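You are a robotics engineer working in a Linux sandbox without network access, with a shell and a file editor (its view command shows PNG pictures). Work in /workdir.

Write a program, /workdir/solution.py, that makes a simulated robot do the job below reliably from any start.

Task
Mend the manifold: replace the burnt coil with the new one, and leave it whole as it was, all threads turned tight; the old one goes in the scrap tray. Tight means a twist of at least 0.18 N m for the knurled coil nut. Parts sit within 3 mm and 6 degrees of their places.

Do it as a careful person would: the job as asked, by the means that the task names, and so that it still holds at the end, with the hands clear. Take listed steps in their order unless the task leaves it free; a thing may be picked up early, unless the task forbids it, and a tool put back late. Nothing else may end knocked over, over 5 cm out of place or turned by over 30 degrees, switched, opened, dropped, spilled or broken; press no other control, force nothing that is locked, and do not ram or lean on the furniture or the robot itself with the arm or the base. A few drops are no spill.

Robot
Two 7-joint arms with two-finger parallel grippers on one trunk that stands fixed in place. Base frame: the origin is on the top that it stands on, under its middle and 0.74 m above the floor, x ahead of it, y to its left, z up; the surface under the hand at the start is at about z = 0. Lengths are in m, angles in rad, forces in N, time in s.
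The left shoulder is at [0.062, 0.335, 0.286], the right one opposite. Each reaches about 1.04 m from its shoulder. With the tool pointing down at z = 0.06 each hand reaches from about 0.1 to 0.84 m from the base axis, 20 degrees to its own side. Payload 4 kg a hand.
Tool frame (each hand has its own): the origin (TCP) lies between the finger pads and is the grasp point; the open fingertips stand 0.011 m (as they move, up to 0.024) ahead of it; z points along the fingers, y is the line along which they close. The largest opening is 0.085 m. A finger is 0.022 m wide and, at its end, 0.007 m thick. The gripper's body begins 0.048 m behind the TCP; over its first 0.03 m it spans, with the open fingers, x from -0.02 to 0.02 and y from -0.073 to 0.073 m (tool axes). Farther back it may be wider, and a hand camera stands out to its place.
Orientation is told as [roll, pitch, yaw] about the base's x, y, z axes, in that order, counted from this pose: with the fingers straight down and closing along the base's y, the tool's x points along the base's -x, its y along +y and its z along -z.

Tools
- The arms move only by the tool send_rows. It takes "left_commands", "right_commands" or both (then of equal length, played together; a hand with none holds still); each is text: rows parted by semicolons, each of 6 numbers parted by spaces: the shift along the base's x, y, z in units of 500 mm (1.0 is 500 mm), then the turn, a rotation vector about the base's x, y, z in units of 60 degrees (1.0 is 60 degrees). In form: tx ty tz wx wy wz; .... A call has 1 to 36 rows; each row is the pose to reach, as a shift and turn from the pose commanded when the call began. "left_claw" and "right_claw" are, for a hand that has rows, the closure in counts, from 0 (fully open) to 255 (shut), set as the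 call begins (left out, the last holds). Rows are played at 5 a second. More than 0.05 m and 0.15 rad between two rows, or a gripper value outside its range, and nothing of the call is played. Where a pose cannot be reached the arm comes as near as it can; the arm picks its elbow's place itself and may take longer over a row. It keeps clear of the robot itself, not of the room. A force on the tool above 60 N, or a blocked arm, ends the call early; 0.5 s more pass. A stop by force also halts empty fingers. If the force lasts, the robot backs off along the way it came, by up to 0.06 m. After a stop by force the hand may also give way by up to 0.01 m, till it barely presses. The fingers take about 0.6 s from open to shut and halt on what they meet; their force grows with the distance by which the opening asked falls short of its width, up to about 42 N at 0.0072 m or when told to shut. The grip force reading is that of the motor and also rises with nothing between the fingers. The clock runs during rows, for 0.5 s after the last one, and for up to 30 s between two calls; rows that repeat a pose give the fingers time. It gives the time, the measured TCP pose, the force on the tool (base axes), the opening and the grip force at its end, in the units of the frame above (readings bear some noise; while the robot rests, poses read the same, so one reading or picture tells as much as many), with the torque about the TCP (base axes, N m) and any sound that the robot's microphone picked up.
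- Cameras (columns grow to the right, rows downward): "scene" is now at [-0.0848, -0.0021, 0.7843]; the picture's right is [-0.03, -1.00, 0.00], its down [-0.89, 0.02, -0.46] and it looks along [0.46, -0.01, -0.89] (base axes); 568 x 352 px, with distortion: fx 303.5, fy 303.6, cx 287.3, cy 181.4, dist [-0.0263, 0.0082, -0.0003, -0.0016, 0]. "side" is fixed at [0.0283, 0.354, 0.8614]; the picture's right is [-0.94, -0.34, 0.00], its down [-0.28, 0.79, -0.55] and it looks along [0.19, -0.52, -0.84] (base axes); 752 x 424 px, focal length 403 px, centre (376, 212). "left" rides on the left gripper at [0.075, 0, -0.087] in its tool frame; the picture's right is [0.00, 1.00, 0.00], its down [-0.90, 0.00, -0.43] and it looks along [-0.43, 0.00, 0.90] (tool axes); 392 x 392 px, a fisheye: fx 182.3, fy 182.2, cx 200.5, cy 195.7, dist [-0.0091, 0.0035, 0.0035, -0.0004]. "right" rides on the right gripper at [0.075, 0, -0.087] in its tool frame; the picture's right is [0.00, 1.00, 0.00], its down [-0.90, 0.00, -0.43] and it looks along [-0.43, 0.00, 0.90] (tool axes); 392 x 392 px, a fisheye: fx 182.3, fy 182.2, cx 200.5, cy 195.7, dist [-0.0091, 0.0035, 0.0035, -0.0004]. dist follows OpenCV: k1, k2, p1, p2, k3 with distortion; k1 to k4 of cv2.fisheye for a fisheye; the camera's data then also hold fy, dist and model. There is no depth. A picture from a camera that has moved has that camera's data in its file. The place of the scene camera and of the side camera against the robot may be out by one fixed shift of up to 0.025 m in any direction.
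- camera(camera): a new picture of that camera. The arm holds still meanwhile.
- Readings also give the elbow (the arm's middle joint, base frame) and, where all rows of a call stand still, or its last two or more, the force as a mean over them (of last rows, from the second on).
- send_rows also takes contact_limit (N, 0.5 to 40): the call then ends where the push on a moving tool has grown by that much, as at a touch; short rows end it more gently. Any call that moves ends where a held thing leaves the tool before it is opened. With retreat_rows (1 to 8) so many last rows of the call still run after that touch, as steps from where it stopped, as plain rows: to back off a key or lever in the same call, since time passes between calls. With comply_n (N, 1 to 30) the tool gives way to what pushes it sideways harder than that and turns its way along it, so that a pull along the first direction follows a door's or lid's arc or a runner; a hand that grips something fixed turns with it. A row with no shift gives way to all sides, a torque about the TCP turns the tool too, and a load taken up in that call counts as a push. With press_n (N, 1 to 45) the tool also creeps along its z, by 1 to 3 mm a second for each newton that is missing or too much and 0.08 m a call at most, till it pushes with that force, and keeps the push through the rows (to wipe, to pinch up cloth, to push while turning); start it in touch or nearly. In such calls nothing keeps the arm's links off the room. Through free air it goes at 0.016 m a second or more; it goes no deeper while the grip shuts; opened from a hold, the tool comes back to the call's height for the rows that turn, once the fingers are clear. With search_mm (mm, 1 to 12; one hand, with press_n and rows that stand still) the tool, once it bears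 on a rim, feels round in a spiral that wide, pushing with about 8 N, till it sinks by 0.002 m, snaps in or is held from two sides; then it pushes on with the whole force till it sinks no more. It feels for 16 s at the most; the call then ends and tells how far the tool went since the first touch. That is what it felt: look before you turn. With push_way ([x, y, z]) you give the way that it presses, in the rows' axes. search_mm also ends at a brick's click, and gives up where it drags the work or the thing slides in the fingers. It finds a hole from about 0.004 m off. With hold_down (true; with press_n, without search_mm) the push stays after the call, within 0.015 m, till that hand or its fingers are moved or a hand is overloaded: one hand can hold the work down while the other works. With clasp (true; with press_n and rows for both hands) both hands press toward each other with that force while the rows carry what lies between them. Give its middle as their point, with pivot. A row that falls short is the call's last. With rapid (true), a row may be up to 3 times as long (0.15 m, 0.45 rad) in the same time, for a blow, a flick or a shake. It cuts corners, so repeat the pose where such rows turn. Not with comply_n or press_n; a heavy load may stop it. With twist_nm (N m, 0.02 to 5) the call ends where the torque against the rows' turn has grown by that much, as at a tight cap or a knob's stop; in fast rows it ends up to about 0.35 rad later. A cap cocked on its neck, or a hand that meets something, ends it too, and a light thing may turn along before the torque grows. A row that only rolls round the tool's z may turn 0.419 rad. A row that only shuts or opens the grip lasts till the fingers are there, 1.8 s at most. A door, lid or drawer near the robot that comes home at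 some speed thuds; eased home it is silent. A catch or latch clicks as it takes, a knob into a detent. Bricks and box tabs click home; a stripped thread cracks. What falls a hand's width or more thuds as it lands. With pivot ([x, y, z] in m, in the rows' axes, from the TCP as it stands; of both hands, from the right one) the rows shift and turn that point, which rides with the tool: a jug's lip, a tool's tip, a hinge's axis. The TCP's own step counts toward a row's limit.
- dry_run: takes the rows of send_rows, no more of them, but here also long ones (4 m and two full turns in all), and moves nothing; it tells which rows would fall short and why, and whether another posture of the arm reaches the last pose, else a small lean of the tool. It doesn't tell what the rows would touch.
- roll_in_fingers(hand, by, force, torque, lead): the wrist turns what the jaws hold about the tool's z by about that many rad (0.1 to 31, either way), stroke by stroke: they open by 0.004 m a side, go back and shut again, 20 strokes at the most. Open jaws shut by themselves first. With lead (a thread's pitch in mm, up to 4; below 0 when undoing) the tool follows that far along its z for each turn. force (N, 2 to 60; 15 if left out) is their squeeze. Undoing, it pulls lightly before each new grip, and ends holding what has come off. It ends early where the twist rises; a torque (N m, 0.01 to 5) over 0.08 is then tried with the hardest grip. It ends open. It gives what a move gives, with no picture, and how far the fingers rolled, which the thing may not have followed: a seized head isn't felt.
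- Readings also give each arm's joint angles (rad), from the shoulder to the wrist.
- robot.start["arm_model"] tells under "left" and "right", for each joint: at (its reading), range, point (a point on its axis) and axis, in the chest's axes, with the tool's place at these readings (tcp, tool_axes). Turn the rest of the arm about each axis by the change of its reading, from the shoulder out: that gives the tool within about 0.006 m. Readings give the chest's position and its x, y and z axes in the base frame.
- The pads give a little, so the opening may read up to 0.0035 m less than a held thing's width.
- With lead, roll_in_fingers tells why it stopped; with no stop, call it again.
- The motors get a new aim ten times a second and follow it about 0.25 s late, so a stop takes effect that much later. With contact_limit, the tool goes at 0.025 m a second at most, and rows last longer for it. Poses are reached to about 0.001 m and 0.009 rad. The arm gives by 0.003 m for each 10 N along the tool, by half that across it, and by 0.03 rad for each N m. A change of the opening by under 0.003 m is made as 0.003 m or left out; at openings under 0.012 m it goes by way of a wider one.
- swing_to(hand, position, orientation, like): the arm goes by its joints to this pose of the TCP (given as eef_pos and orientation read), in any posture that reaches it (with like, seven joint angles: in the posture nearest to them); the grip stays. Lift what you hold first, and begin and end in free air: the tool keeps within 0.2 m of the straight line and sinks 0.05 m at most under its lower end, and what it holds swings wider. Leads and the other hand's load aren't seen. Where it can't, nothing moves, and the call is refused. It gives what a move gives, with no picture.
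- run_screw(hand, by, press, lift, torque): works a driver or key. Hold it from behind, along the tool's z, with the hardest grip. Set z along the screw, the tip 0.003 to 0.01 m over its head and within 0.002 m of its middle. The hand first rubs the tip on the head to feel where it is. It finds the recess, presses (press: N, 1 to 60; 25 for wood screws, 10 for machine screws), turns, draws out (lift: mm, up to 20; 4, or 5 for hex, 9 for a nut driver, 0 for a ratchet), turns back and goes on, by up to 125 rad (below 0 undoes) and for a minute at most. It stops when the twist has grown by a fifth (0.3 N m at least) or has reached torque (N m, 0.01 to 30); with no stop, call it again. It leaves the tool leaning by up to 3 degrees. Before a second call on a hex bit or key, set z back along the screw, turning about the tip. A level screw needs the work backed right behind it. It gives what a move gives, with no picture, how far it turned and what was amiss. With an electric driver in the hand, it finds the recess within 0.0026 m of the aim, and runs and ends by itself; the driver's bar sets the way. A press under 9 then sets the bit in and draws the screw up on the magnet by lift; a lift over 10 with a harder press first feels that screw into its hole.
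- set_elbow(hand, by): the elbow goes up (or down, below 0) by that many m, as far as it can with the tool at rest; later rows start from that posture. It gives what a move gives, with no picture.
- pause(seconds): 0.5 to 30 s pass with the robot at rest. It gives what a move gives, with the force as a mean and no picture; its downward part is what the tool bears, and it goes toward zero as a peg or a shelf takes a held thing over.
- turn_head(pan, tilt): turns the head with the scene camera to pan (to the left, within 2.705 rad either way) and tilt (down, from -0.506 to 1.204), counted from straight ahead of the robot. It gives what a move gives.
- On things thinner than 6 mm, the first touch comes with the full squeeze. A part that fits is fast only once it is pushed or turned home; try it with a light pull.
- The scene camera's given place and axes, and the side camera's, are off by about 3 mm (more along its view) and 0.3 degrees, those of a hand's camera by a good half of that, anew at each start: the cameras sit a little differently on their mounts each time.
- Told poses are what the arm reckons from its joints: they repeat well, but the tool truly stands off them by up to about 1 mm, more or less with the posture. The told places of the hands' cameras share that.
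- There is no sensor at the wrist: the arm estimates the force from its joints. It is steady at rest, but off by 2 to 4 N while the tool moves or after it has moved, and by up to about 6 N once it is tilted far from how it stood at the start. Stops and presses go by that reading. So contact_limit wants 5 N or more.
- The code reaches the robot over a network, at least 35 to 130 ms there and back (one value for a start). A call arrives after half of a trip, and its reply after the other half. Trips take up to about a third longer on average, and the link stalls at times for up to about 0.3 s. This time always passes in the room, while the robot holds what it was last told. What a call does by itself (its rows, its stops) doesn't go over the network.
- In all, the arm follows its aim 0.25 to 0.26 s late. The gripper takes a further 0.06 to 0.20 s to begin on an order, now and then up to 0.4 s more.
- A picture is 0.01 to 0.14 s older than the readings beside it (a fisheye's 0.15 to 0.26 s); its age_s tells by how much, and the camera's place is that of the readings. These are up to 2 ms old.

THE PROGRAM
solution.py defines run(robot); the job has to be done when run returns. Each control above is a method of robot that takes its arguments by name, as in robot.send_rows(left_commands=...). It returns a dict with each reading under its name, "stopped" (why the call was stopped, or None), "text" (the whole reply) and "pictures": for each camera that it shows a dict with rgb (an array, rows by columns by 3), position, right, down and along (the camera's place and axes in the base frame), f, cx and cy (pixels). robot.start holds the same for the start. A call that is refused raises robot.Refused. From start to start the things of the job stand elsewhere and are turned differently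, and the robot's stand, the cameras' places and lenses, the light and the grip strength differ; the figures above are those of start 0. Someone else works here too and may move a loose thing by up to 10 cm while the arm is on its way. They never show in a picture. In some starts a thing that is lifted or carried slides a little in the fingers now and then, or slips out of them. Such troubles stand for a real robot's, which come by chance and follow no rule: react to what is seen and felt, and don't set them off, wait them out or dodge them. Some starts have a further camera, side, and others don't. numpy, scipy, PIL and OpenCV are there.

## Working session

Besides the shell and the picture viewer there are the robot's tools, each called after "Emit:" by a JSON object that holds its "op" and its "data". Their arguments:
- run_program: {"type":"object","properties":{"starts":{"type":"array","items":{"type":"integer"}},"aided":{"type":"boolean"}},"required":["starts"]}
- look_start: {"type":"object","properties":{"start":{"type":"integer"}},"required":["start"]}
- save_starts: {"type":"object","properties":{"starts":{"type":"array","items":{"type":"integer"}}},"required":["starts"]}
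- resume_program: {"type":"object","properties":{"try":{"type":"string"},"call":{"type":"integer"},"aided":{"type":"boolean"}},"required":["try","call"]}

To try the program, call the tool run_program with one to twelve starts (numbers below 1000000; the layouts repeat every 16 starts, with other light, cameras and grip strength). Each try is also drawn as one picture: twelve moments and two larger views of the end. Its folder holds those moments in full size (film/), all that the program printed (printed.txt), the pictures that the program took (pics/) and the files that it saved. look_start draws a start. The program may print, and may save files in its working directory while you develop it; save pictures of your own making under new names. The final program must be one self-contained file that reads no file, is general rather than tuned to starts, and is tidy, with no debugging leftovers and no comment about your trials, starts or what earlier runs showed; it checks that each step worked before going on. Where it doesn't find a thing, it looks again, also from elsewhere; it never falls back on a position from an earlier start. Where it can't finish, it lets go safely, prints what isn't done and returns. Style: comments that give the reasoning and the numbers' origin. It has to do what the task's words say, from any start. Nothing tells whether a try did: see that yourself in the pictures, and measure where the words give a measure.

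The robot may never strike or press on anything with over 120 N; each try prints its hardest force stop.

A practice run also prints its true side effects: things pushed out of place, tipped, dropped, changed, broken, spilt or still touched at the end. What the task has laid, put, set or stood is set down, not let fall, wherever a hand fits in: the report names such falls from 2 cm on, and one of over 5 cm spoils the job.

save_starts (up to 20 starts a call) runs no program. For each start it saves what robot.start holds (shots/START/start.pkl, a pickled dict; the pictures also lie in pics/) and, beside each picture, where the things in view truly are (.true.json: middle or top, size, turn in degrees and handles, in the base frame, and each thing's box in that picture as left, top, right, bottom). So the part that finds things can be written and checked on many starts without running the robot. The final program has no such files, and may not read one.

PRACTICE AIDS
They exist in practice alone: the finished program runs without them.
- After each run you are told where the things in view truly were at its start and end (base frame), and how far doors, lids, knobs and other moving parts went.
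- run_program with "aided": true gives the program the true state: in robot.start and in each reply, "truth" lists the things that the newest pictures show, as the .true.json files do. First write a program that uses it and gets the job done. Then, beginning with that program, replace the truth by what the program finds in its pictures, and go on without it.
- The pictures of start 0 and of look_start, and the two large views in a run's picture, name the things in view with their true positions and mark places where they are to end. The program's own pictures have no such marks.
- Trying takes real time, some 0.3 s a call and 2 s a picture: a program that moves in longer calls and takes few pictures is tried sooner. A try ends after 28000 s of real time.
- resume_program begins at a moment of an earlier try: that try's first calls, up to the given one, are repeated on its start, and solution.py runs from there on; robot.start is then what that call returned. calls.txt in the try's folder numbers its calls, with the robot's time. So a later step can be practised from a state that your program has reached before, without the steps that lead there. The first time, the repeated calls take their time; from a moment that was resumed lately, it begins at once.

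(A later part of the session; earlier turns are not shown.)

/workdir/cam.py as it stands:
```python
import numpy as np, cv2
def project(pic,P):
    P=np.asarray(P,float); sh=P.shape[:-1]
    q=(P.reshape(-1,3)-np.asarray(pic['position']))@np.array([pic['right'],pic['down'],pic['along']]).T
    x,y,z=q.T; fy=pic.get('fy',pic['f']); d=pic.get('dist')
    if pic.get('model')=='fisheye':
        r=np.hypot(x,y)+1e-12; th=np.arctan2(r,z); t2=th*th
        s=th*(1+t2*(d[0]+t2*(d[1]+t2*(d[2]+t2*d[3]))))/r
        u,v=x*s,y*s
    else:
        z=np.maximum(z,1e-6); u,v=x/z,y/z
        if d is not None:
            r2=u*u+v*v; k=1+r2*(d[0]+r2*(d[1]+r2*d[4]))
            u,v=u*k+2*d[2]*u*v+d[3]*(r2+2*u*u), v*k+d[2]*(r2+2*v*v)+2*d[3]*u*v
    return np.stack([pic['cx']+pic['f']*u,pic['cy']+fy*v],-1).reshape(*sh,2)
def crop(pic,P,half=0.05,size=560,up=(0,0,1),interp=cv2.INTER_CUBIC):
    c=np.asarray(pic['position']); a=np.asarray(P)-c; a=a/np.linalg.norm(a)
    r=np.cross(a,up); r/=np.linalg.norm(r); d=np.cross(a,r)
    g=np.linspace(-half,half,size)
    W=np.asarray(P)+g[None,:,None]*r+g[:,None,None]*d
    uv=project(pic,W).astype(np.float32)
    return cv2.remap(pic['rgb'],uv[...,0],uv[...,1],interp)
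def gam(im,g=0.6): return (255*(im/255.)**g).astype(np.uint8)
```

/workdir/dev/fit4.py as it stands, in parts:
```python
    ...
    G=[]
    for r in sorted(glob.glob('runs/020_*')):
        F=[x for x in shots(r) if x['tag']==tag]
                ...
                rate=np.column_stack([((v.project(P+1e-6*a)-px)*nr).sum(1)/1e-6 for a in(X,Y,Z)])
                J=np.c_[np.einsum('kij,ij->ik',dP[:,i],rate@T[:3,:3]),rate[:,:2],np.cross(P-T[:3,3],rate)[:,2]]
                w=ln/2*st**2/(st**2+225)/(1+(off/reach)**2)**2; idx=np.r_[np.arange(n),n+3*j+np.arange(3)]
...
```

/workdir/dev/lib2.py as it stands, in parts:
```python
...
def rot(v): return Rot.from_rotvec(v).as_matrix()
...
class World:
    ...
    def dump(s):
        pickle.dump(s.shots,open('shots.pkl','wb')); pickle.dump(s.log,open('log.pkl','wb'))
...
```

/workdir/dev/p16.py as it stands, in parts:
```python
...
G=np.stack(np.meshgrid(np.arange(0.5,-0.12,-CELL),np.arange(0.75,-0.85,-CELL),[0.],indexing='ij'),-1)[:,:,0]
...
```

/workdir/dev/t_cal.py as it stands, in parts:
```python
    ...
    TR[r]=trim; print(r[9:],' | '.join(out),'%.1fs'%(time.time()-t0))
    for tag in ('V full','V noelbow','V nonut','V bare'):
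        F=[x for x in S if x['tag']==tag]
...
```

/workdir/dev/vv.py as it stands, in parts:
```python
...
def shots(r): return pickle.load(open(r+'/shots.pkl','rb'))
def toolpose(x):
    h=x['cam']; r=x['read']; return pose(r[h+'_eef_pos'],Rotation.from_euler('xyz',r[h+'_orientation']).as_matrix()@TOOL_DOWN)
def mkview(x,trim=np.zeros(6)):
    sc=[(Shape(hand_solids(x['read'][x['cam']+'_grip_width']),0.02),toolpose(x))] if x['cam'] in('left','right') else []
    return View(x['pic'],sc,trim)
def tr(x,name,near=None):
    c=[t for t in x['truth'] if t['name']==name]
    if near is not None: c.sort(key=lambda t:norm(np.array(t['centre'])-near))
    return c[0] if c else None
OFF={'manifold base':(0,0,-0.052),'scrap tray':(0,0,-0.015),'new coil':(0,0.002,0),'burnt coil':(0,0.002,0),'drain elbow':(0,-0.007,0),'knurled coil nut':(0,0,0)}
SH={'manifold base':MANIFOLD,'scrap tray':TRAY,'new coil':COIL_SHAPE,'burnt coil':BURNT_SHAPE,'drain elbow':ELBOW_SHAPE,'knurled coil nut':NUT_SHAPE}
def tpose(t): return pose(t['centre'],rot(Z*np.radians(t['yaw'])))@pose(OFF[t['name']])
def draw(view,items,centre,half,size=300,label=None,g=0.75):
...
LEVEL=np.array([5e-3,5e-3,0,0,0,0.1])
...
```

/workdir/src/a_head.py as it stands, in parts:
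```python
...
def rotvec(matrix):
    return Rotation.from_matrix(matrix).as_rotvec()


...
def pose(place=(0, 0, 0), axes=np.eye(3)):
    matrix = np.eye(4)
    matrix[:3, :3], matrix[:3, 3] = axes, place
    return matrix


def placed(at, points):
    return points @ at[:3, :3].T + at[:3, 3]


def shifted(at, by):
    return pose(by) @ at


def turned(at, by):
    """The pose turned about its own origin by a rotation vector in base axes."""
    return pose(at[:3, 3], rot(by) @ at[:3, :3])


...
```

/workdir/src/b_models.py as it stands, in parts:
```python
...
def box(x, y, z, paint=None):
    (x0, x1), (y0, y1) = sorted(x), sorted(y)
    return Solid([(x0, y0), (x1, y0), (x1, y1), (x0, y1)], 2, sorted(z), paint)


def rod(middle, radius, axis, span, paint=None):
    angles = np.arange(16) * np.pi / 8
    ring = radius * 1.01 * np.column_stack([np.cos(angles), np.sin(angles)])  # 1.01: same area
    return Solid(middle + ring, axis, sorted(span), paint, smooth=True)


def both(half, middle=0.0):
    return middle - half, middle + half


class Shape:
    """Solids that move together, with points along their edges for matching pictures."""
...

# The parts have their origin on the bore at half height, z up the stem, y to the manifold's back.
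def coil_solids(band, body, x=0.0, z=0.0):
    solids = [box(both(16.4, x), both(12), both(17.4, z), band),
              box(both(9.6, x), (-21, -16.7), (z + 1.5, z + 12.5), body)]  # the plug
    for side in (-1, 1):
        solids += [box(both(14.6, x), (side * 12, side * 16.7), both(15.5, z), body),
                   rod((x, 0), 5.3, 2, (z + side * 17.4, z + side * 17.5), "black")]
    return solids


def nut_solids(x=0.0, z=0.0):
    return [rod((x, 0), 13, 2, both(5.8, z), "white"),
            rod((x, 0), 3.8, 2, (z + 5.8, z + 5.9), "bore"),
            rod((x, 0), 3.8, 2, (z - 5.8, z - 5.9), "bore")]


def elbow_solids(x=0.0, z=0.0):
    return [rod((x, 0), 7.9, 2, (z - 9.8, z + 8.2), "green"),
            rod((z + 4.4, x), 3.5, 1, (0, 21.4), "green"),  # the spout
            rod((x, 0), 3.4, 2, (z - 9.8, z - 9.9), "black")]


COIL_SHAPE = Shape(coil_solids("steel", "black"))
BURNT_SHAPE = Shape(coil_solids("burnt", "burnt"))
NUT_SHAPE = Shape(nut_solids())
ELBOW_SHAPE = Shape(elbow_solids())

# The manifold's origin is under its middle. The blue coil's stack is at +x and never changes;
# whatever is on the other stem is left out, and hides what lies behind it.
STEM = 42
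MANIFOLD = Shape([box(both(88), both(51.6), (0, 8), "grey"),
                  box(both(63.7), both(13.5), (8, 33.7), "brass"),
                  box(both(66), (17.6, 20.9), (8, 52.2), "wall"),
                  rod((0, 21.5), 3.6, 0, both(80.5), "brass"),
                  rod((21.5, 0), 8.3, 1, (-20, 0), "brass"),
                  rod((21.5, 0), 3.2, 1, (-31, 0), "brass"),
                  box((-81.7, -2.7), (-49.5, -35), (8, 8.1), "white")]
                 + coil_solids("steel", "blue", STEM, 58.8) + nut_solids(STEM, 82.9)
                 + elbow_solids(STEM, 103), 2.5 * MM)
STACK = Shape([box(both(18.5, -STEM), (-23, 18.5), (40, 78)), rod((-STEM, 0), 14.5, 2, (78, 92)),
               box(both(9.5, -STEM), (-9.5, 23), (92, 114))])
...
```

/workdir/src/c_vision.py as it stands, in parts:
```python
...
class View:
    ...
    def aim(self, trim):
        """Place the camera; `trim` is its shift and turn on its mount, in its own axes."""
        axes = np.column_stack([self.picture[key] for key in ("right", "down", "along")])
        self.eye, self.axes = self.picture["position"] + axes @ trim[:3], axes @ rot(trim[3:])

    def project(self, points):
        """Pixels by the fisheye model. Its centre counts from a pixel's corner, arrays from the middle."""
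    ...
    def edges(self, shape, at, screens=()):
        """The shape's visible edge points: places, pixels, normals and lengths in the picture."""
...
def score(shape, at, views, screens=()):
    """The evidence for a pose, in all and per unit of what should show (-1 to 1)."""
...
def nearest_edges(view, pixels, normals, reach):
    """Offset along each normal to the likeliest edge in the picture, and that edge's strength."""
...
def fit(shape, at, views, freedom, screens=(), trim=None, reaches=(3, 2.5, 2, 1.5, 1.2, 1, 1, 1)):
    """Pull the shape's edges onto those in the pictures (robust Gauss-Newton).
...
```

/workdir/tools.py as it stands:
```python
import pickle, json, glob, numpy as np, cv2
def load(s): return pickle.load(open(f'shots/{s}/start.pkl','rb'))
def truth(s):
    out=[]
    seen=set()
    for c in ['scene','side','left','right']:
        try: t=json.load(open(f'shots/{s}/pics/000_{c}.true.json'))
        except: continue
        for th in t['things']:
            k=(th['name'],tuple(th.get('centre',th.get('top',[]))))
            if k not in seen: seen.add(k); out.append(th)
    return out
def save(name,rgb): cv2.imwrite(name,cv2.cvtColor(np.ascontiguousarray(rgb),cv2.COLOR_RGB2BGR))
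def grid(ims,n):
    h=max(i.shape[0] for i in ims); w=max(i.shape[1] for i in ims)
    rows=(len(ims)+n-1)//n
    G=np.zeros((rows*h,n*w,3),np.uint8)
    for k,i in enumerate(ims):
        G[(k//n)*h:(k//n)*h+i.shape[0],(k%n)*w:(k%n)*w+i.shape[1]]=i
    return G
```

View /workdir/v/a.png

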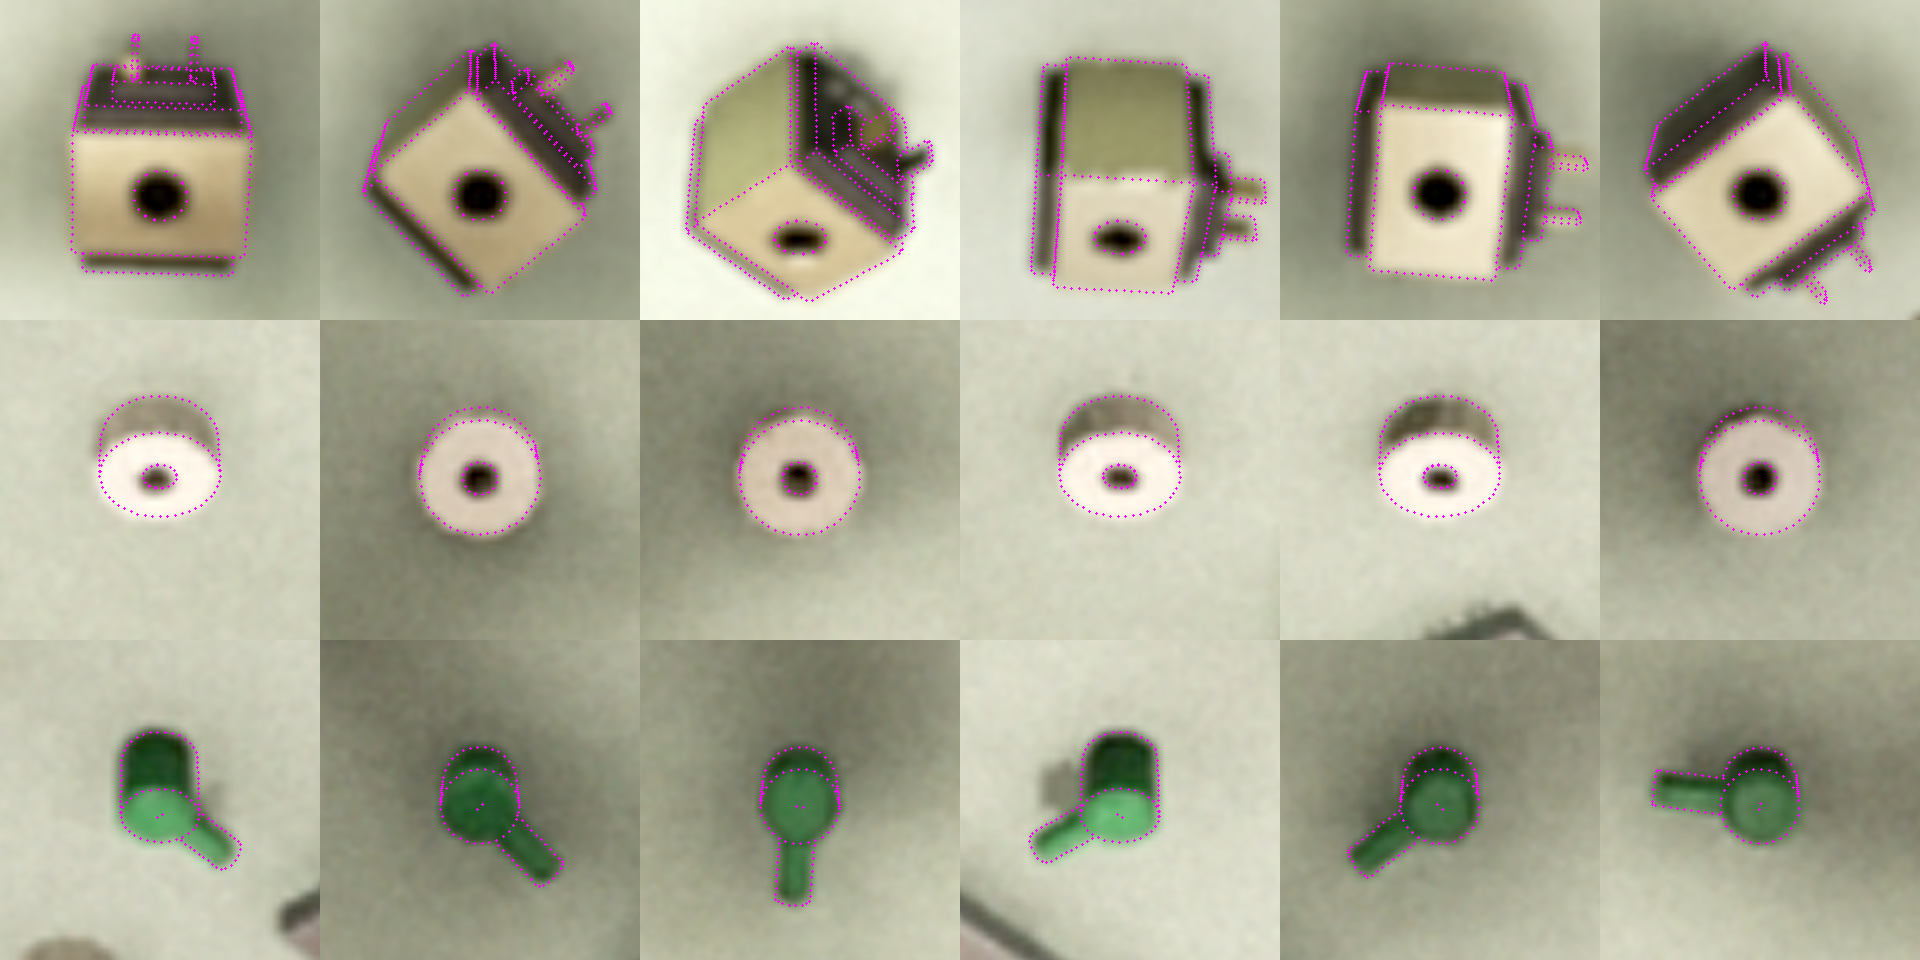

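```bash
cd /workdir && cat > dev/fit5.py <<'EOF'
from vv import *
from scipy.spatial import cKDTree
print([ (t['name'],t['size']) for t in shots('runs/020_start6')[3]['truth'] if 'size' in t])
def coil(D,x,z):
    S=[box(both(D['x'],x),both(D['y']),(z,z+35),'steel'),box(both(D['qx'],x),(-D['qy'],-D['ky']),(z+D['q0'],z+D['q1']),'black')]
    for s in(-1,1): S+=[box(both(D['kx'],x),(s*D['y'],s*D['ky']),(z+D['k0'],z+35-D['k0']),'black'),box(both(0.5,x+s*D['px']),(-D['py'],-D['qy']),(z+D['p0'],z+D['p1']),'brass')]
    return S+[rod((x,0),D['r'],2,(z+35,z+35.1),'black')]
def nut(D,x,z): return [rod((x,0),D['nR'],2,(z,z+D['nh']),'white'),rod((x,0),D['nr'],2,(z+D['nh'],z+D['nh']+0.1),'bore')]
def elbow(D,x,z): return [rod((x,0),D['eR'],2,(z,z+D['eh']),'green'),rod((z+D['sz'],x),D['sr'],1,(0,D['sy']),'green')]
def man(D,n):
    S=[box(both(D['Px']),both(D['Py']),(0,D['Pz'])),box(both(D['bx']),both(D['by']),(D['Pz'],D['bz'])),box(both(D['wx']),(D['w0'],D['w1']),(D['Pz'],D['wz'])),
       rod((0,D['oz']),3.6,0,both(D['ox'])),rod((D['oz'],0),D['hr'],1,(-D['hy'],0)),rod((D['oz'],0),3.2,1,(-D['fy'],0)),box((D['l0'],D['l1']),(D['m0'],D['m1']),(D['Pz'],D['Pz']+0.1))]
    for x,k in((42,3),(-42,n)):
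        S+=[rod((x,0),D['tr'],2,(D['bz'],D['tz'])),rod((x,0),D['pr'],2,(D['tz'],D['pz']))]
        for f,z in list(zip((coil,nut,elbow),(42.5,77.5,93.3)))[:k]: S+=f(D,x,z)
    return S
def pts(solids,counts): return np.array([a+(b-a)*(k+0.5)/c for (a,b,*_),c in zip((e for s in solids for e in s.edges),counts) for k in range(c)])
D=dict(x=16.5,y=12.2,qx=9.6,qy=21,ky=17,q0=19.5,q1=30,kx=14.6,k0=2,px=5.6,py=28.2,p0=22.5,p1=28.5,r=5,nR=12.6,nh=13,nr=3.5,eR=8,eh=18.5,sz=15,sr=3.6,sy=21.8,
 Px=88,Py=52,Pz=10,bx=63.7,by=13.5,bz=35.5,wx=66,w0=17.6,w1=21,wz=54,oz=23.3,ox=80.5,hr=8.3,hy=20,fy=31,l0=-81.7,l1=-2.7,m0=-49.5,m1=-35,tr=4.7,tz=85,pr=2.9,pz=104)
CASES={'V coil':('new coil',lambda D:coil(D,0,0.3)),'V nut':('knurled coil nut',lambda D:nut(D,0,0.3)),'V elbow':('drain elbow',lambda D:elbow(D,0,0.3)),
 'V full':('manifold base',lambda D:man(D,3)),'V noelbow':('manifold base',lambda D:man(D,2)),'V nonut':('manifold base',lambda D:man(D,1)),'V bare':('manifold base',lambda D:man(D,0))}
runs=sorted(glob.glob('runs/020_*')); G=[]; trims=np.zeros((len(runs),6)); intr=np.zeros(3)
for ri,r in enumerate(runs):
    S=shots(r)
    for tag,(name,f) in CASES.items():
        F=[x for x in S if x['tag']==tag]
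        if not F: continue
        t=[t for t in F[0]['truth'] if t['name']==name and t['centre'][2]<0.055][0]; T=tpose(t); T[2,3]=0
        V=[mkview(x) for x in F]
        for v in V: v.evidence=None; v.p0=dict(v.picture)
        G.append([T,V,tag,ri])
keys=list(D); n=len(keys); FREEI=float(sys.argv[1])
for it,reach in enumerate([3,2.5,2,2,1.5,1.5,1.2,1.2,1,1,1,1,1,1]):
    M={}
    for tag,(name,f) in CASES.items():
        so=f(D); sh=Shape(so,2e-3); counts=[round(norm(b-a)/2e-3) for s in so for a,b,*_ in s.edges]
        M[tag]=sh,np.array([(pts(f({**D,k:D[k]+0.01}),counts)-sh.points)/0.01 for k in keys]),cKDTree(sh.points)
    N=n+3+6*len(runs)+3*len(G); H=np.zeros((N,N)); g=np.zeros(N); res=[]; o=n+3+6*len(runs)
    for j,(T,V,tag,ri) in enumerate(G):
        sh,dP,tree=M[tag]
        for v in V:
            v.picture={**v.p0,'cx':v.p0['cx']+intr[0],'cy':v.p0['cy']+intr[1],'f':v.p0['f']*(1+intr[2]),'fy':v.p0['fy']*(1+intr[2])}; v.aim(trims[ri])
            P,px,nr,ln=v.edges(sh,T)
            if not len(P): continue
            i=tree.query(placed(inv(T),P))[1]; off,st=nearest_edges(v,px,nr,reach)
            rate=np.column_stack([((v.project(P+1e-6*a)-px)*nr).sum(1)/1e-6 for a in(X,Y,Z)])
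            J=np.c_[np.einsum('kij,ij->ik',dP[:,i],rate@T[:3,:3]),nr,((px-[v.picture['cx'],v.picture['cy']])*nr).sum(1),-rate@v.axes,-np.cross(P-v.eye,rate)@v.axes,rate[:,:2],np.cross(P-T[:3,3],rate)[:,2]]
            w=ln/2*st**2/(st**2+225)/(1+(off/reach)**2)**2/20; idx=np.r_[np.arange(n+3),n+3+6*ri+np.arange(6),o+3*j+np.arange(3)]
            H[np.ix_(idx,idx)]+=J.T@(w[:,None]*J); g[idx]+=J.T@(w*off); res.append(off[st>15])
    pt=np.tile(1/np.repeat([1.5e-3,0.003],3)**2,len(runs)); pi=np.array([1,1,1e4])/FREEI
    H[np.arange(N),np.arange(N)]+=np.r_[np.full(n,0.3 if it>3 else 1e6),pi,pt,np.tile([1e4,1e4,1e2],len(G))]; g[n+3:o]-=pt*trims.ravel(); g[n:n+3]-=pi*intr
    s=np.linalg.solve(H,g)*1.3
    for k,v in zip(keys,s): D[k]+=v
    intr+=s[n:n+3]; trims+=s[n+3:o].reshape(-1,6)
    for j,q in enumerate(G): d=s[o+3*j:]; q[0]=turned(shifted(q[0],[d[0],d[1],0]),Z*d[2])
print({k:round(float(v),1) for k,v in D.items()},'res %.3f'%np.median(abs(np.concatenate(res))),intr)
print(np.c_[trims[:,:3]*1e3,np.degrees(trims[:,3:])].round(2)); print(np.c_[trims[:,:3]*1e3,np.degrees(trims[:,3:])].mean(0).round(2))
pickle.dump(dict(zip(runs,trims)),open('dev/trims%s.pkl'%sys.argv[1],'wb'))
EOF
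(python3 dev/fit5.py 10 > /tmp/a.txt 2>&1 &) ; python3 dev/fit5.py 0.00001; sleep 8; cat /tmp/a.txt
```

```text
[('manifold base', [0.176, 0.104, 0.104]), ('new coil', [0.033, 0.038, 0.035]), ('blue coil', [0.033, 0.038, 0.035]), ('knurled coil nut', [0.026, 0.026, 0.013]), ('drain elbow', [0.016, 0.03, 0.02]), ('knurled coil nut', [0.026, 0.026, 0.013]), ('drain elbow', [0.016, 0.03, 0.02]), ('burnt coil', [0.033, 0.038, 0.035]), ('scrap', [0.124, 0.104]), ('spare coil board', [0.12, 0.14, 0.008]), ('manifold leaflet', [0.42, 0.193, 0.265]), ('scrap tray', [0.13, 0.11, 0.03]), ('trim ring', [0.04, 0.04, 0.006]), ('panel dial', [0.028, 0.028, 0.017])]
{'x': 16.4, 'y': 11.9, 'qx': 9.7, 'qy': 20.9, 'ky': 16.7, 'q0': 18.3, 'q1': 28.9, 'kx': 14.7, 'k0': 3.1, 'px': 6.1, 'py': 27.9, 'p0': 21.3, 'p1': 27.0, 'r': 4.5, 'nR': 12.8, 'nh': 11.2, 'nr': 3.6, 'eR': 7.8, 'eh': 17.6, 'sz': 14.1, 'sr': 3.4, 'sy': 21.5, 'Px': 87.0, 'Py': 51.0, 'Pz': 10.7, 'bx': 63.4, 'by': 13.5, 'bz': 34.3, 'wx': 65.6, 'w0': 17.4, 'w1': 20.6, 'wz': 52.8, 'oz': 21.8, 'ox': 80.1, 'hr': 8.3, 'hy': 19.9, 'fy': 31.0, 'l0': -81.5, 'l1': -2.6, 'm0': -50.8, 'm1': -38.0, 'tr': 4.3, 'tz': 86.7, 'pr': 2.8, 'pz': 102.3} res 0.402 [ 1.88803853e-06  1.69386479e-04 -6.47115269e-07]
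[[-0.66  1.85 -0.27  0.13  0.03  0.  ]
 [-0.56  0.58 -2.59  0.1   0.04 -0.06]
 [-1.32  1.01  4.56  0.1   0.04 -0.07]
 [ 0.38 -0.14 -1.97  0.21 -0.02  0.01]
 [-1.18  0.61 -1.29  0.15 -0.04  0.02]
 [ 0.32  0.7   0.22  0.22 -0.03 -0.04]
 [ 0.36  0.74  0.59  0.24  0.1  -0.08]
 [ 0.6  -0.49  1.42  0.28  0.05 -0.02]]
[-0.26  0.61  0.08  0.18  0.02 -0.03]
```

```bash
sleep 20; cat /tmp/a.txt | tail -10
```

```text
(no output)
```

```bash
sleep 30; cat /tmp/a.txt | tail -10; ps aux | grep fit5 | head -3; free -m
```

```text
agent     4399  0.0  0.0   4320  2680 ?        S    06:00   0:00 grep fit5
               total        used        free      shared  buff/cache   available
Mem:            3984         323        3652          13         228        3660
Swap:              0           0           0
```

```bash
cd /workdir && python3 dev/fit5.py 10 | tail -10
```

```text
{'x': 16.4, 'y': 11.9, 'qx': 9.7, 'qy': 20.9, 'ky': 16.7, 'q0': 18.3, 'q1': 29.0, 'kx': 14.7, 'k0': 3.0, 'px': 6.1, 'py': 27.9, 'p0': 21.3, 'p1': 27.0, 'r': 4.5, 'nR': 12.8, 'nh': 11.3, 'nr': 3.6, 'eR': 7.8, 'eh': 17.7, 'sz': 14.2, 'sr': 3.5, 'sy': 21.5, 'Px': 87.2, 'Py': 51.1, 'Pz': 10.4, 'bx': 63.4, 'by': 13.5, 'bz': 34.2, 'wx': 65.7, 'w0': 17.4, 'w1': 20.7, 'wz': 52.7, 'oz': 21.6, 'ox': 80.3, 'hr': 8.3, 'hy': 20.0, 'fy': 31.0, 'l0': -81.5, 'l1': -2.6, 'm0': -50.9, 'm1': -38.1, 'tr': 4.3, 'tz': 86.8, 'pr': 2.8, 'pz': 102.5} res 0.402 [ 2.72993541e-02  1.11586469e+00 -4.00639031e-04]
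[[-0.66  2.47 -0.32 -0.06  0.03  0.01]
 [-0.54  1.21 -2.62 -0.09  0.04 -0.06]
 [-1.28  1.63  4.53 -0.09  0.04 -0.07]
 [ 0.39  0.44 -2.06  0.01 -0.01  0.02]
 [-1.15  1.25 -1.31 -0.04 -0.04  0.03]
 [ 0.33  1.3   0.16  0.02 -0.03 -0.04]
 [ 0.39  1.35  0.55  0.04  0.1  -0.07]
 [ 0.64  0.19  1.38  0.11  0.05 -0.01]]
[-0.23  1.23  0.04 -0.01  0.02 -0.02]
```

```bash
cd /workdir && python3 - <<'EOF'
s=open('dev/fit5.py').read()
s=s.replace("'f':v.p0['f']*(1+intr[2]),'fy':v.p0['fy']*(1+intr[2])}","'position':np.array(v.p0['position'])+Z*(intr[2]+0.0014)}")
s=s.replace("((px-[v.picture['cx'],v.picture['cy']])*nr).sum(1)","-rate[:,2]").replace("pi=np.array([1,1,1e4])/FREEI","pi=np.array([1/FREEI,1/FREEI,1e4])").replace("Pz=10,","Pz=9,")
open('dev/fit5.py','w').write(s)
EOF
python3 dev/fit5.py 0.00001 | tail -10
```

```text
{'x': 16.3, 'y': 12.0, 'qx': 9.7, 'qy': 21.0, 'ky': 16.7, 'q0': 19.0, 'q1': 29.6, 'kx': 14.7, 'k0': 2.5, 'px': 6.1, 'py': 27.9, 'p0': 22.1, 'p1': 27.7, 'r': 4.5, 'nR': 12.8, 'nh': 11.9, 'nr': 3.7, 'eR': 7.7, 'eh': 18.3, 'sz': 14.8, 'sr': 3.5, 'sy': 21.5, 'Px': 87.0, 'Py': 51.0, 'Pz': 11.4, 'bx': 63.4, 'by': 13.5, 'bz': 35.0, 'wx': 65.7, 'w0': 17.5, 'w1': 20.7, 'wz': 53.4, 'oz': 22.5, 'ox': 80.2, 'hr': 8.2, 'hy': 20.0, 'fy': 31.0, 'l0': -81.5, 'l1': -2.7, 'm0': -50.9, 'm1': -38.1, 'tr': 4.2, 'tz': 87.4, 'pr': 2.8, 'pz': 103.0} res 0.399 [ 3.30810875e-06  1.47809796e-04 -2.33224013e-04]
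[[-0.66  1.4  -0.05  0.09  0.03  0.01]
 [-0.59  0.13 -2.42  0.07  0.05 -0.06]
 [-1.32  0.61  4.87  0.08  0.04 -0.07]
 [ 0.36 -0.55 -1.83  0.19 -0.01  0.01]
 [-1.14  0.26 -1.14  0.13 -0.05  0.02]
 [ 0.3   0.28  0.36  0.19 -0.03 -0.05]
 [ 0.39  0.37  0.79  0.22  0.09 -0.08]
 [ 0.62 -0.83  1.61  0.27  0.04 -0.01]]
[-0.25  0.21  0.27  0.16  0.02 -0.03]
```

```bash
cd /workdir && cat >> dev/fit5.py <<'EOF'
ims=[]
for T,V,tag,ri in G:
    if tag=='V bare' and ri in (3,):
        for v in V[1:14:2][:6]: ims.append(draw(v,[(M[tag][0],T)],T[:3,3]+Z*0.03,0.1,640,g=1.0))
save('v/a.png',grid(ims,3))
EOF
python3 dev/fit5.py 0.00001 | tail -1
```

```text
[-0.25  0.21  0.27  0.16  0.02 -0.03]
```

View /workdir/v/a.png

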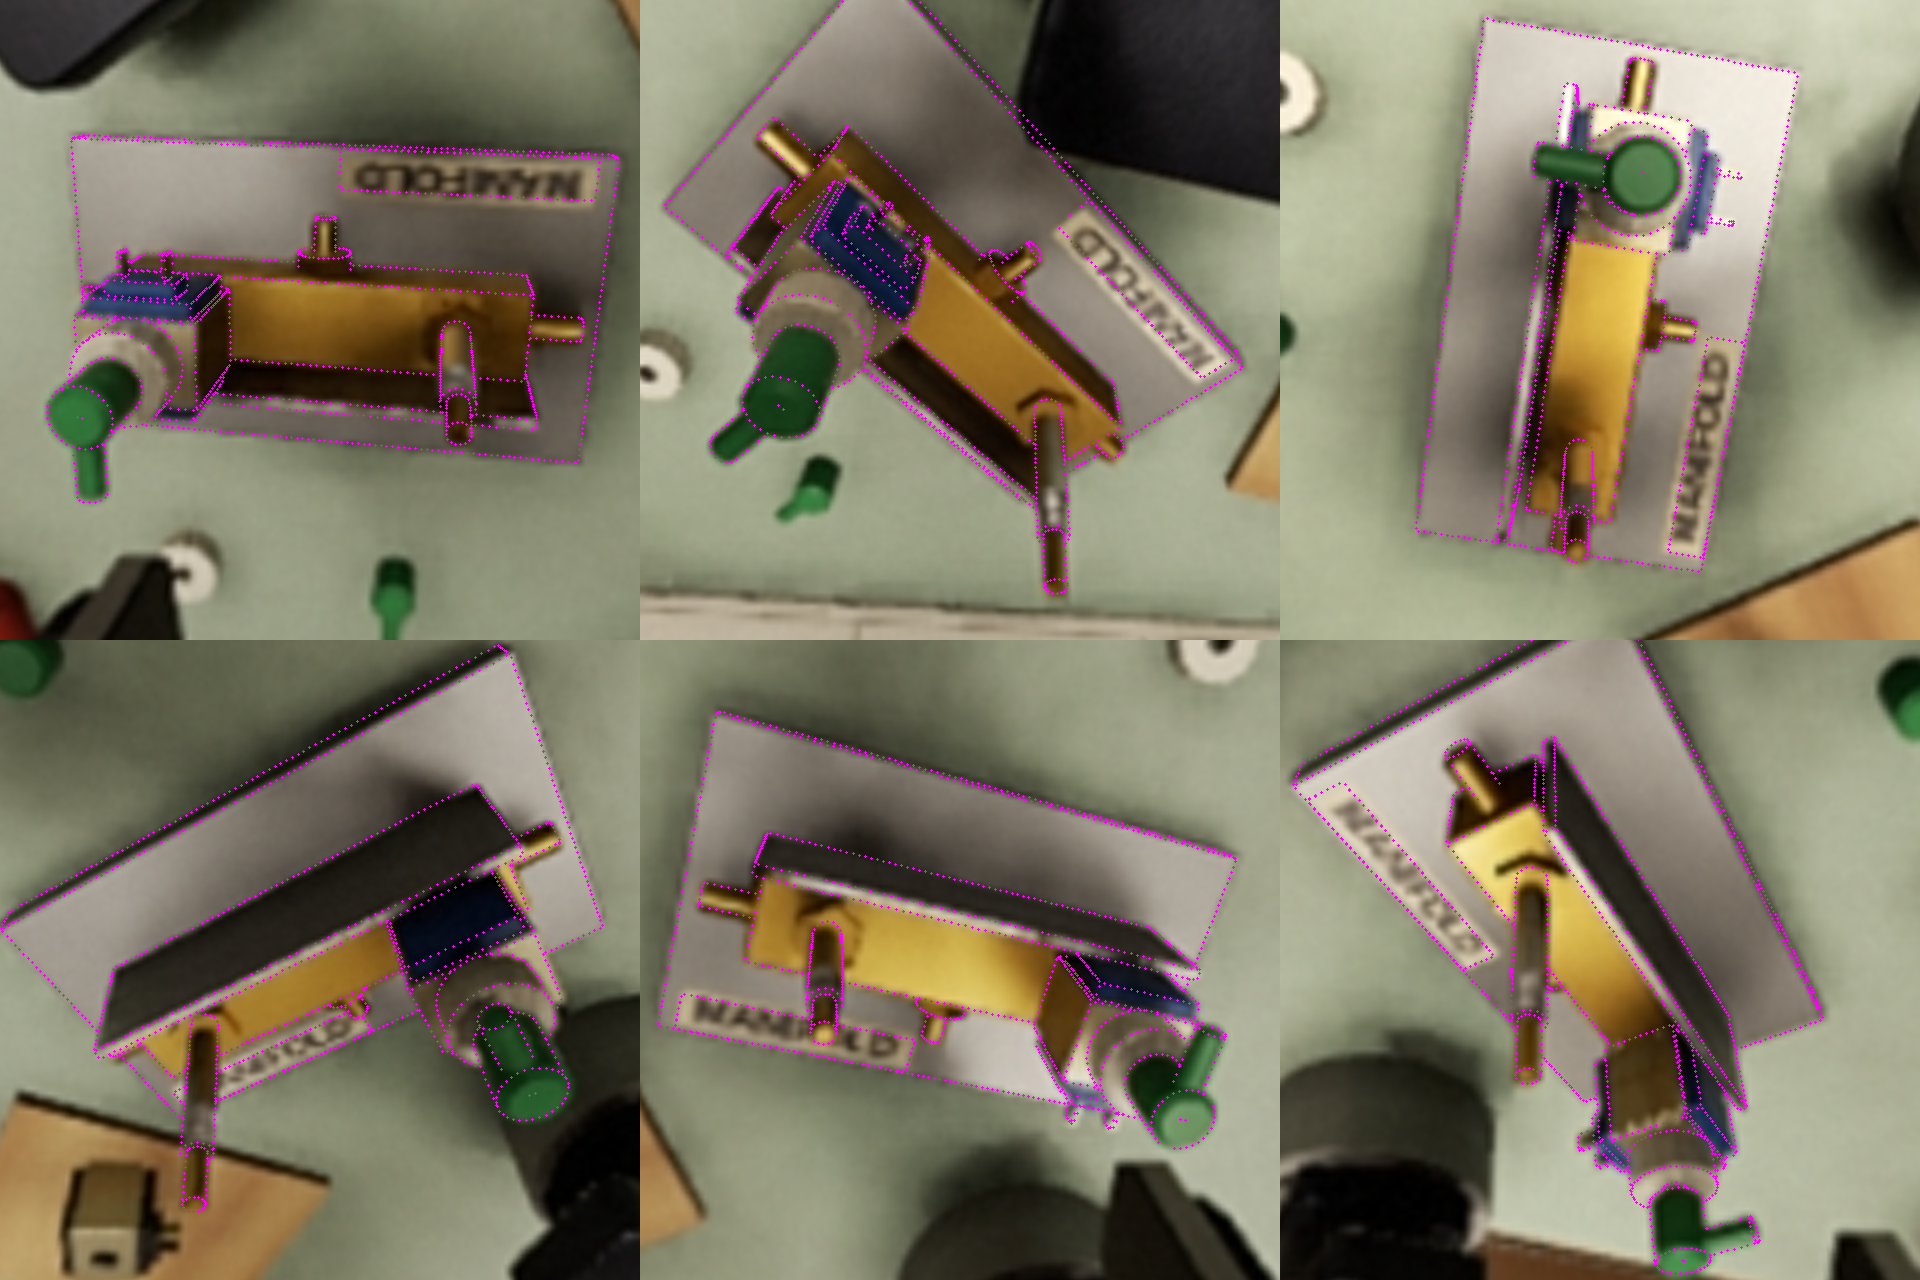

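```bash
cd /workdir && python3 - <<'EOF'
s=open('dev/fit5.py').read()
s=s.replace(",box((D['l0'],D['l1']),(D['m0'],D['m1']),(D['Pz'],D['Pz']+0.1))","").replace("box(both(D['Px']),both(D['Py'])","box(both(88),both(52)").replace("Pz=9,","Pz=8,")
open('dev/fit5.py','w').write(s)
EOF
python3 dev/fit5.py 0.00001 | tail -10
```

```text
{'x': 16.5, 'y': 12.1, 'qx': 9.6, 'qy': 21.1, 'ky': 16.8, 'q0': 18.7, 'q1': 29.6, 'kx': 14.8, 'k0': 2.4, 'px': 6.1, 'py': 28.2, 'p0': 21.9, 'p1': 27.7, 'r': 4.6, 'nR': 12.8, 'nh': 12.0, 'nr': 3.6, 'eR': 7.8, 'eh': 18.7, 'sz': 15.2, 'sr': 3.5, 'sy': 21.6, 'Px': 88.0, 'Py': 52.0, 'Pz': 10.7, 'bx': 64.0, 'by': 13.6, 'bz': 34.4, 'wx': 66.2, 'w0': 17.6, 'w1': 20.9, 'wz': 53.1, 'oz': 21.9, 'ox': 80.9, 'hr': 8.3, 'hy': 20.1, 'fy': 31.3, 'l0': -81.7, 'l1': -2.7, 'm0': -49.5, 'm1': -35.0, 'tr': 4.3, 'tz': 87.4, 'pr': 2.8, 'pz': 103.3} res 0.431 [ 6.60009802e-06  2.96076297e-04 -4.58924726e-05]
[[-0.55  1.9  -1.38  0.24 -0.01  0.01]
 [-0.45  0.71 -3.5   0.25  0.   -0.05]
 [-1.26  1.2   3.68  0.25  0.01 -0.04]
 [ 0.4   0.05 -3.2   0.36 -0.02  0.  ]
 [-1.08  0.89 -2.47  0.31 -0.06  0.03]
 [ 0.32  0.9  -0.97  0.37 -0.03 -0.03]
 [ 0.54  0.96 -0.55  0.38  0.05 -0.07]
 [ 0.6  -0.29  0.23  0.43  0.06  0.02]]
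[-0.19  0.79 -1.02  0.33  0.   -0.02]
```

```bash
cd /workdir && python3 - <<'EOF'
s=open('src/b_models.py').read()
a=s.index("# The parts have their origin"); b=s.index("TRAY = ")
s=s[:a]+'''# The parts have their origin on the bore at half height, z up the stem, y to the manifold's back.
def coil_solids(band, body, x=0.0, z=0.0):
    solids = [box(both(16.5, x), both(12.1), both(17.4, z), band),
              box(both(9.6, x), (-21, -16.8), (z + 1.2, z + 12.1), body)]  # the plug
    for side in (-1, 1):
        solids += [box(both(14.8, x), (side * 12.1, side * 16.8), both(15.1, z), body),
                   box(both(0.5, x + side * 6.1), (-28, -21), (z + 4.4, z + 10.2), "pin"),
                   rod((x, 0), 4.7, 2, (z + side * 17.4, z + side * 17.5), "black")]
    return solids


def nut_solids(x=0.0, z=0.0):
    return [rod((x, 0), 12.8, 2, both(6, z), "white"),
            rod((x, 0), 3.6, 2, (z + 6, z + 6.1), "bore"),
            rod((x, 0), 3.6, 2, (z - 6, z - 6.1), "bore")]


def elbow_solids(x=0.0, z=0.0):
    return [rod((x, 0), 7.8, 2, (z - 9.8, z + 8.7), "green"),
            rod((z + 5.2, x), 3.5, 1, (0, 21.6), "green"),  # the spout
            rod((x, 0), 3.4, 2, (z - 9.8, z - 9.9), "black")]


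# The manifold's origin is under its middle. The blue coil's stack is at +x and never changes.
STEM = 42
COIL_SEAT, NUT_SEAT, ELBOW_SEAT, STEM_TOP = 60, 83.7, 103.3, 104
MANIFOLD = Shape([box(both(88), both(52), (0, 10), "grey"),
                  box(both(64), both(13.6), (10, 34.5), "brass"),
                  box(both(66), (17.6, 20.9), (10, 53.2), "wall"),
                  rod((0, 22), 3.6, 0, both(80.9), "brass"),
                  rod((22, 0), 8.3, 1, (-20, 0), "brass"),
                  rod((22, 0), 3.2, 1, (-31.3, 0), "brass"),
                  rod((-STEM, 0), 4.3, 2, (34.5, 87.4), "wall"),
                  rod((-STEM, 0), 2.8, 2, (87.4, STEM_TOP), "brass")]
                 + coil_solids("steel", "blue", STEM, COIL_SEAT) + nut_solids(STEM, NUT_SEAT)
                 + elbow_solids(STEM, ELBOW_SEAT), 2.5 * MM)
# Whatever may be on the other stem lies within this.
STACK = Shape([box(both(18.5, -STEM), (-29, 18.5), (40, 79)), rod((-STEM, 0), 14.5, 2, (79, 92)),
               box(both(9.5, -STEM), (-9.5, 23), (92, 114))])
'''+s[b:]
open('src/b_models.py','w').write(s)
s=open('src/c_vision.py').read()
s=s.replace('''    "grey":''','''    "pin": ((-0.4, 0.15, -0.25), (0.6, 0.12, 0.25)),
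    "grey":''')
s=s.replace('''        self.eye, self.axes = self.picture["position"] + axes @ trim[:3], axes @ rot(trim[3:])''','''        # Uncorrected, the pictures put all things 1.3 mm lower than touch does.
        self.eye = self.picture["position"] + axes @ trim[:3] + Z * 1.3 * MM
        self.axes = axes @ rot(trim[3:])''')
open('src/c_vision.py','w').write(s)
s=open('dev/vv.py').read()
s=s.replace("SH={","COIL_SHAPE,BURNT_SHAPE,NUT_SHAPE,ELBOW_SHAPE=Shape(coil_solids('steel','black')),Shape(coil_solids('burnt','burnt')),Shape(nut_solids()),Shape(elbow_solids())\nSH={")
open('dev/vv.py','w').write(s)
EOF
cat > dev/t_part.py <<'EOF'
from vv import *
import itertools
def vertical(x): return toolpose(x)[2,2]<-0.99
for r in sorted(glob.glob('runs/020_*')):
    S=shots(r); L=pickle.load(open(r+'/log.pkl','rb'))
    F=[x for x in S if x['tag']=='V full' and vertical(x)]; T=tpose(tr(F[0],'manifold base')); trim=np.zeros(6)
    V=[mkview(x) for x in F[0::2]]; at=fit(MANIFOLD,T,V,LEVEL,[(STACK,T)]); at=fit(MANIFOLD,at,V,np.array([5e-3,5e-3,3e-4,0,0,0.1]),[(STACK,T)],trim,reaches=(2,1.5,1.5,1.2,1.2,1,1,1,1,1))
    print(r[5:],(trim[:3]*1e3).round(1),np.degrees(trim[3:]).round(2),'man',((at-T)[:3,3]*1e3).round(1),'score %.2f'%score(MANIFOLD,at,V,[(STACK,T)])[1])
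    for tag,name,put in (('V coil','new coil',None),('V nut','knurled coil nut','nut put'),('V elbow','drain elbow','elbow put')):
        F=[x for x in S if x['tag']==tag and vertical(x)]
        if not F: continue
        t=[t for t in F[0]['truth'] if t['name']==name and t['centre'][2]<0.05][0]; T=tpose(t); V=[mkview(x,trim) for x in F]
        if put:
            n=[x for x in S if x['tag']==put][0]['n']; l=[l for l in L if l['n']<n and 'contact_limit' in l['kw']][-1]; T[:2,3]=l['left_eef_pos'][:2]
        ref=fit(SH[name],T,V,np.array([3e-3]*3+[0.2]*3)); E=[];E2=[]
        for i in range(len(V)-2):
            at=fit(SH[name],T,[V[i],V[i+2]],np.array([3e-3]*3+[0.2]*3)); E.append(np.r_[(at-ref)[:3,3]*1e3,np.degrees(np.arccos(at[2,2]))])
            at=fit(SH[name],pose(ref[:3,3],T[:3,:3]),[V[i],V[i+2]],LEVEL); E2.append(np.r_[(at-ref)[:2,3]*1e3,np.degrees(rotvec(at[:3,:3]@ref[:3,:3].T)[2])])
        print('   ',name[:5],'all',((ref-T)[:2,3]*1e3).round(1),'z %.1f tilt %.1f'%(ref[2,3]*1e3,np.degrees(np.arccos(ref[2,2]))),'pairs max',abs(np.array(E)).max(0).round(1),'level',abs(np.array(E2)).max(0).round(1),'s',[round(score(SH[name],ref,[v])[1],2) for v in V])
EOF
python3 dev/t_part.py | sed 's/np.float64//g'
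```

```text
020_start1 [-0.7  2.6 -2. ] [0.38 0.   0.01] man [-0.5 -0.5 -0.1] score 0.67
020_start11 [-0.8  1.2 -4.3] [0.35 0.1  0.06] man [-1.  -1.7 -0.2] score 0.67
020_start13 [-1.   1.6  2.6] [ 0.34 -0.03  0.  ] man [ 1.4 -1.9  0.1] score 0.67
    knurl all [ 0.6 -1. ] z 6.7 tilt 2.5 pairs max [ 0.9  1.3  0.7 13.7] level [0.3 0.2 4.1] s [(0.92), (0.92), (0.8), (0.8), (0.81), (0.88), (0.88)]
    drain all [ 2.3 -2.7] z 10.0 tilt 1.7 pairs max [0.5 0.2 1.2 4. ] level [0.4 0.2 0.8] s [(0.59), (0.75), (0.66), (0.66), (0.6), (0.6), (0.59)]
020_start15 [ 0.3  0.5 -3.8] [ 0.44 -0.   -0.01] man [ 0.   0.7 -0.1] score 0.62
    knurl all [0.6 0.2] z 5.0 tilt 4.7 pairs max [ 1.3  1.6  1.  13.8] level [0.1 0.6 2.5] s [(0.83), (0.84), (0.8), (0.76), (0.76), (0.83), (0.91)]
    drain all [0.5 0.6] z 8.8 tilt 0.4 pairs max [0.4 0.3 1.  1.6] level [0.2 0.2 0.6] s [(0.44), (0.57), (0.51), (0.55), (0.54), (0.56), (0.57)]
020_start22 [-0.8  1.  -3.2] [ 0.34 -0.17 -0.06] man [ 0.1 -0.4 -0.1] score 0.52
    new c all [0.4 0.4] z 16.6 tilt 0.2 pairs max [0.2 0.4 0.4 0.8] level [0.1 0.4 0.6] s [(0.63), (0.65), (0.51), (0.67), (0.5), (0.65), (0.61)]
    knurl all [-0.1  0.2] z 4.9 tilt 4.0 pairs max [ 1.3  1.2  0.6 10.6] level [0.6 0.3 1. ] s [(0.94), (0.92), (0.76), (0.79), (0.83), (0.81), (0.84)]
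    drain all [0.2 0. ] z 8.2 tilt 0.2 pairs max [0.1 0.4 1.6 2.3] level [0.2 0.3 0.7] s [(0.64), (0.73), (0.7), (0.68), (0.64), (0.61), (0.65)]
020_start31 [ 0.4  1.3 -1.7] [ 0.45 -0.02 -0.02] man [ 0.  -0.3 -0.1] score 0.64
020_start6 [ 1.   1.1 -1.4] [ 0.42 -0.08 -0.06] man [-0.6 -2.1 -0.1] score 0.56
    new c all [-0.1 -1.2] z 16.8 tilt 0.2 pairs max [0.3 0.3 0.6 0.6] level [0.3 0.2 0.5] s [(0.64), (0.65), (0.47), (0.54), (0.43), (0.6), (0.64)]
    knurl all [-2.  -0.9] z 5.0 tilt 2.5 pairs max [ 0.9  1.3  1.3 11.2] level [0.3 0.4 2. ] s [(0.95), (0.94), (0.86), (0.84), (0.82), (0.79), (0.82)]
    drain all [-1.  -0.8] z 9.0 tilt 0.7 pairs max [0.4 0.1 1.4 1.5] level [0.2 0.1 0.6] s [(0.74), (0.75), (0.7), (0.74), (0.67), (0.6), (0.69)]
020_start8 [0.2 0.2 0.2] [0.55 0.19 0.09] man [ 0.1 -0.3  0. ] score 0.62
```

```bash
cd /workdir && grep -rhoE "row [0-9]+[^|]{0,420}" runs/01[2-9]*/printed.txt runs/01[2-9]*/out.txt runs/020*/out.txt 2>/dev/null | grep -v "stopped\|force on the tool\|torque grew\|held thing" | sed -E 's/[0-9]+/N/g' | sort | uniq -c | sort -rn | head -12 | cut -c1-500; grep -h -m3 "row" runs/002*/printed.txt runs/003*/printed.txt | cut -c1-600 | head -5; cat runs/020_start6/calls.txt | head -12 | cut -c1-200
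```

```text
      4 row N (row N: the arm would meet the robot's body; short by N.N m and N.N rad)
      1 row N, N (row N: the arm would meet the other arm; short by N.N m and N.N rad; no clear posture reaches the last pose from here; it does with the tool turned by [-N.N, N.N, N.N] rad about the base axes)', 'left hand would fall short': 'row N, N (row N: the arm would meet the other arm; short by N.N m and N.N rad; no clear posture reaches the last pose from here; it does with the tool turned by [-N.N, N.N, N.
      1 row N, N (row N: the arm would meet the other arm; short by N.N m and N.N rad; no clear posture reaches the last pose from here)', 'left hand would fall short': 'row N, N (row N: the arm would meet the other arm; short by N.N m and N.N rad; no clear posture reaches the last pose from here)', 'truth': [{'name': 'manifold base', 'centre': [N.N, -N.N, N.N], 'size': [N.N, N.N, N.N], 'yaw': -N.N, 'tilt': N
      1 row N (row N: the arm would meet the robot's body; short by N.N m and N.N rad; another posture of the arm reaches the last pose)", 'left hand would fall short': "row N (row N: the arm would meet the robot's body; short by N.N m and N.N rad; another posture of the arm reaches the last pose)", 'truth': [{'name': 'manifold base', 'centre': [N.N, -N.N, N.N], 'size': [N.N, N.N, N.N], 'yaw': -N.N, 'tilt': N, 'f
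      1 row N (row N: the arm would meet the other arm; short by N.N m and N.N rad)
      1 row N (row N: joint N, N at its end (N is at the shoulder); short by N.N m and N.N rad; another posture of the arm reaches the last pose)', 'left hand would fall short': 'row N (row N: joint N, N at its end (N is at the shoulder); short by N.N m and N.N rad; another posture of the arm reaches the last pose)', 'truth': [{'name': 'manifold base', 'centre': [N.N, -N.N, N.N], 'size': [N.N, N.N, N.N], 'yaw'
      1 row N (row N: joint N at its end (N is at the shoulder); short by N.N m and N.N rad; no clear posture reaches the last pose from here; it does with the tool turned by [-N.N, N.N, N.N] rad about the base axes)', 'right hand would fall short': 'row N (row N: joint N at its end (N is at the shoulder); short by N.N m and N.N rad; no clear posture reaches the last pose from here; it does with the tool turned by [-N.N,
      1 row N (row N: joint N at its end (N is at the shoulder); short by N.N m and N.N rad)
      1 row N (left hand): it sank and bears again, or is held from two sides; the commanded pose is now the measured one
touch t 44.4 p [0.2127, 0.0764, 0.0246] o [0.0, 0.003, 0.403] F [0.3, 1.2, -0.2] T [-0.05, 0.04, 0.16] w 0.0158 ff 41.6 stop stopped in row 8 (left hand): the force on the tool changed by as much as was asked; the commanded pose now lies on the row's line, as far along as the tool got
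stopped in row 8 (left hand): the force on the tool changed by as much as was asked; the commanded pose now lies on the row's line, as far along as the tool got
1 1.5 s send_rows
2 2.6 s send_rows
3 10.4 s swing_to
4 18.7 s swing_to
5 19.9 s turn_head
6 21.1 s pause
7 21.2 s camera
8 21.2 s camera
9 22.8 s send_rows
10 29.9 s swing_to
11 31.2 s pause
12 31.2 s camera
```

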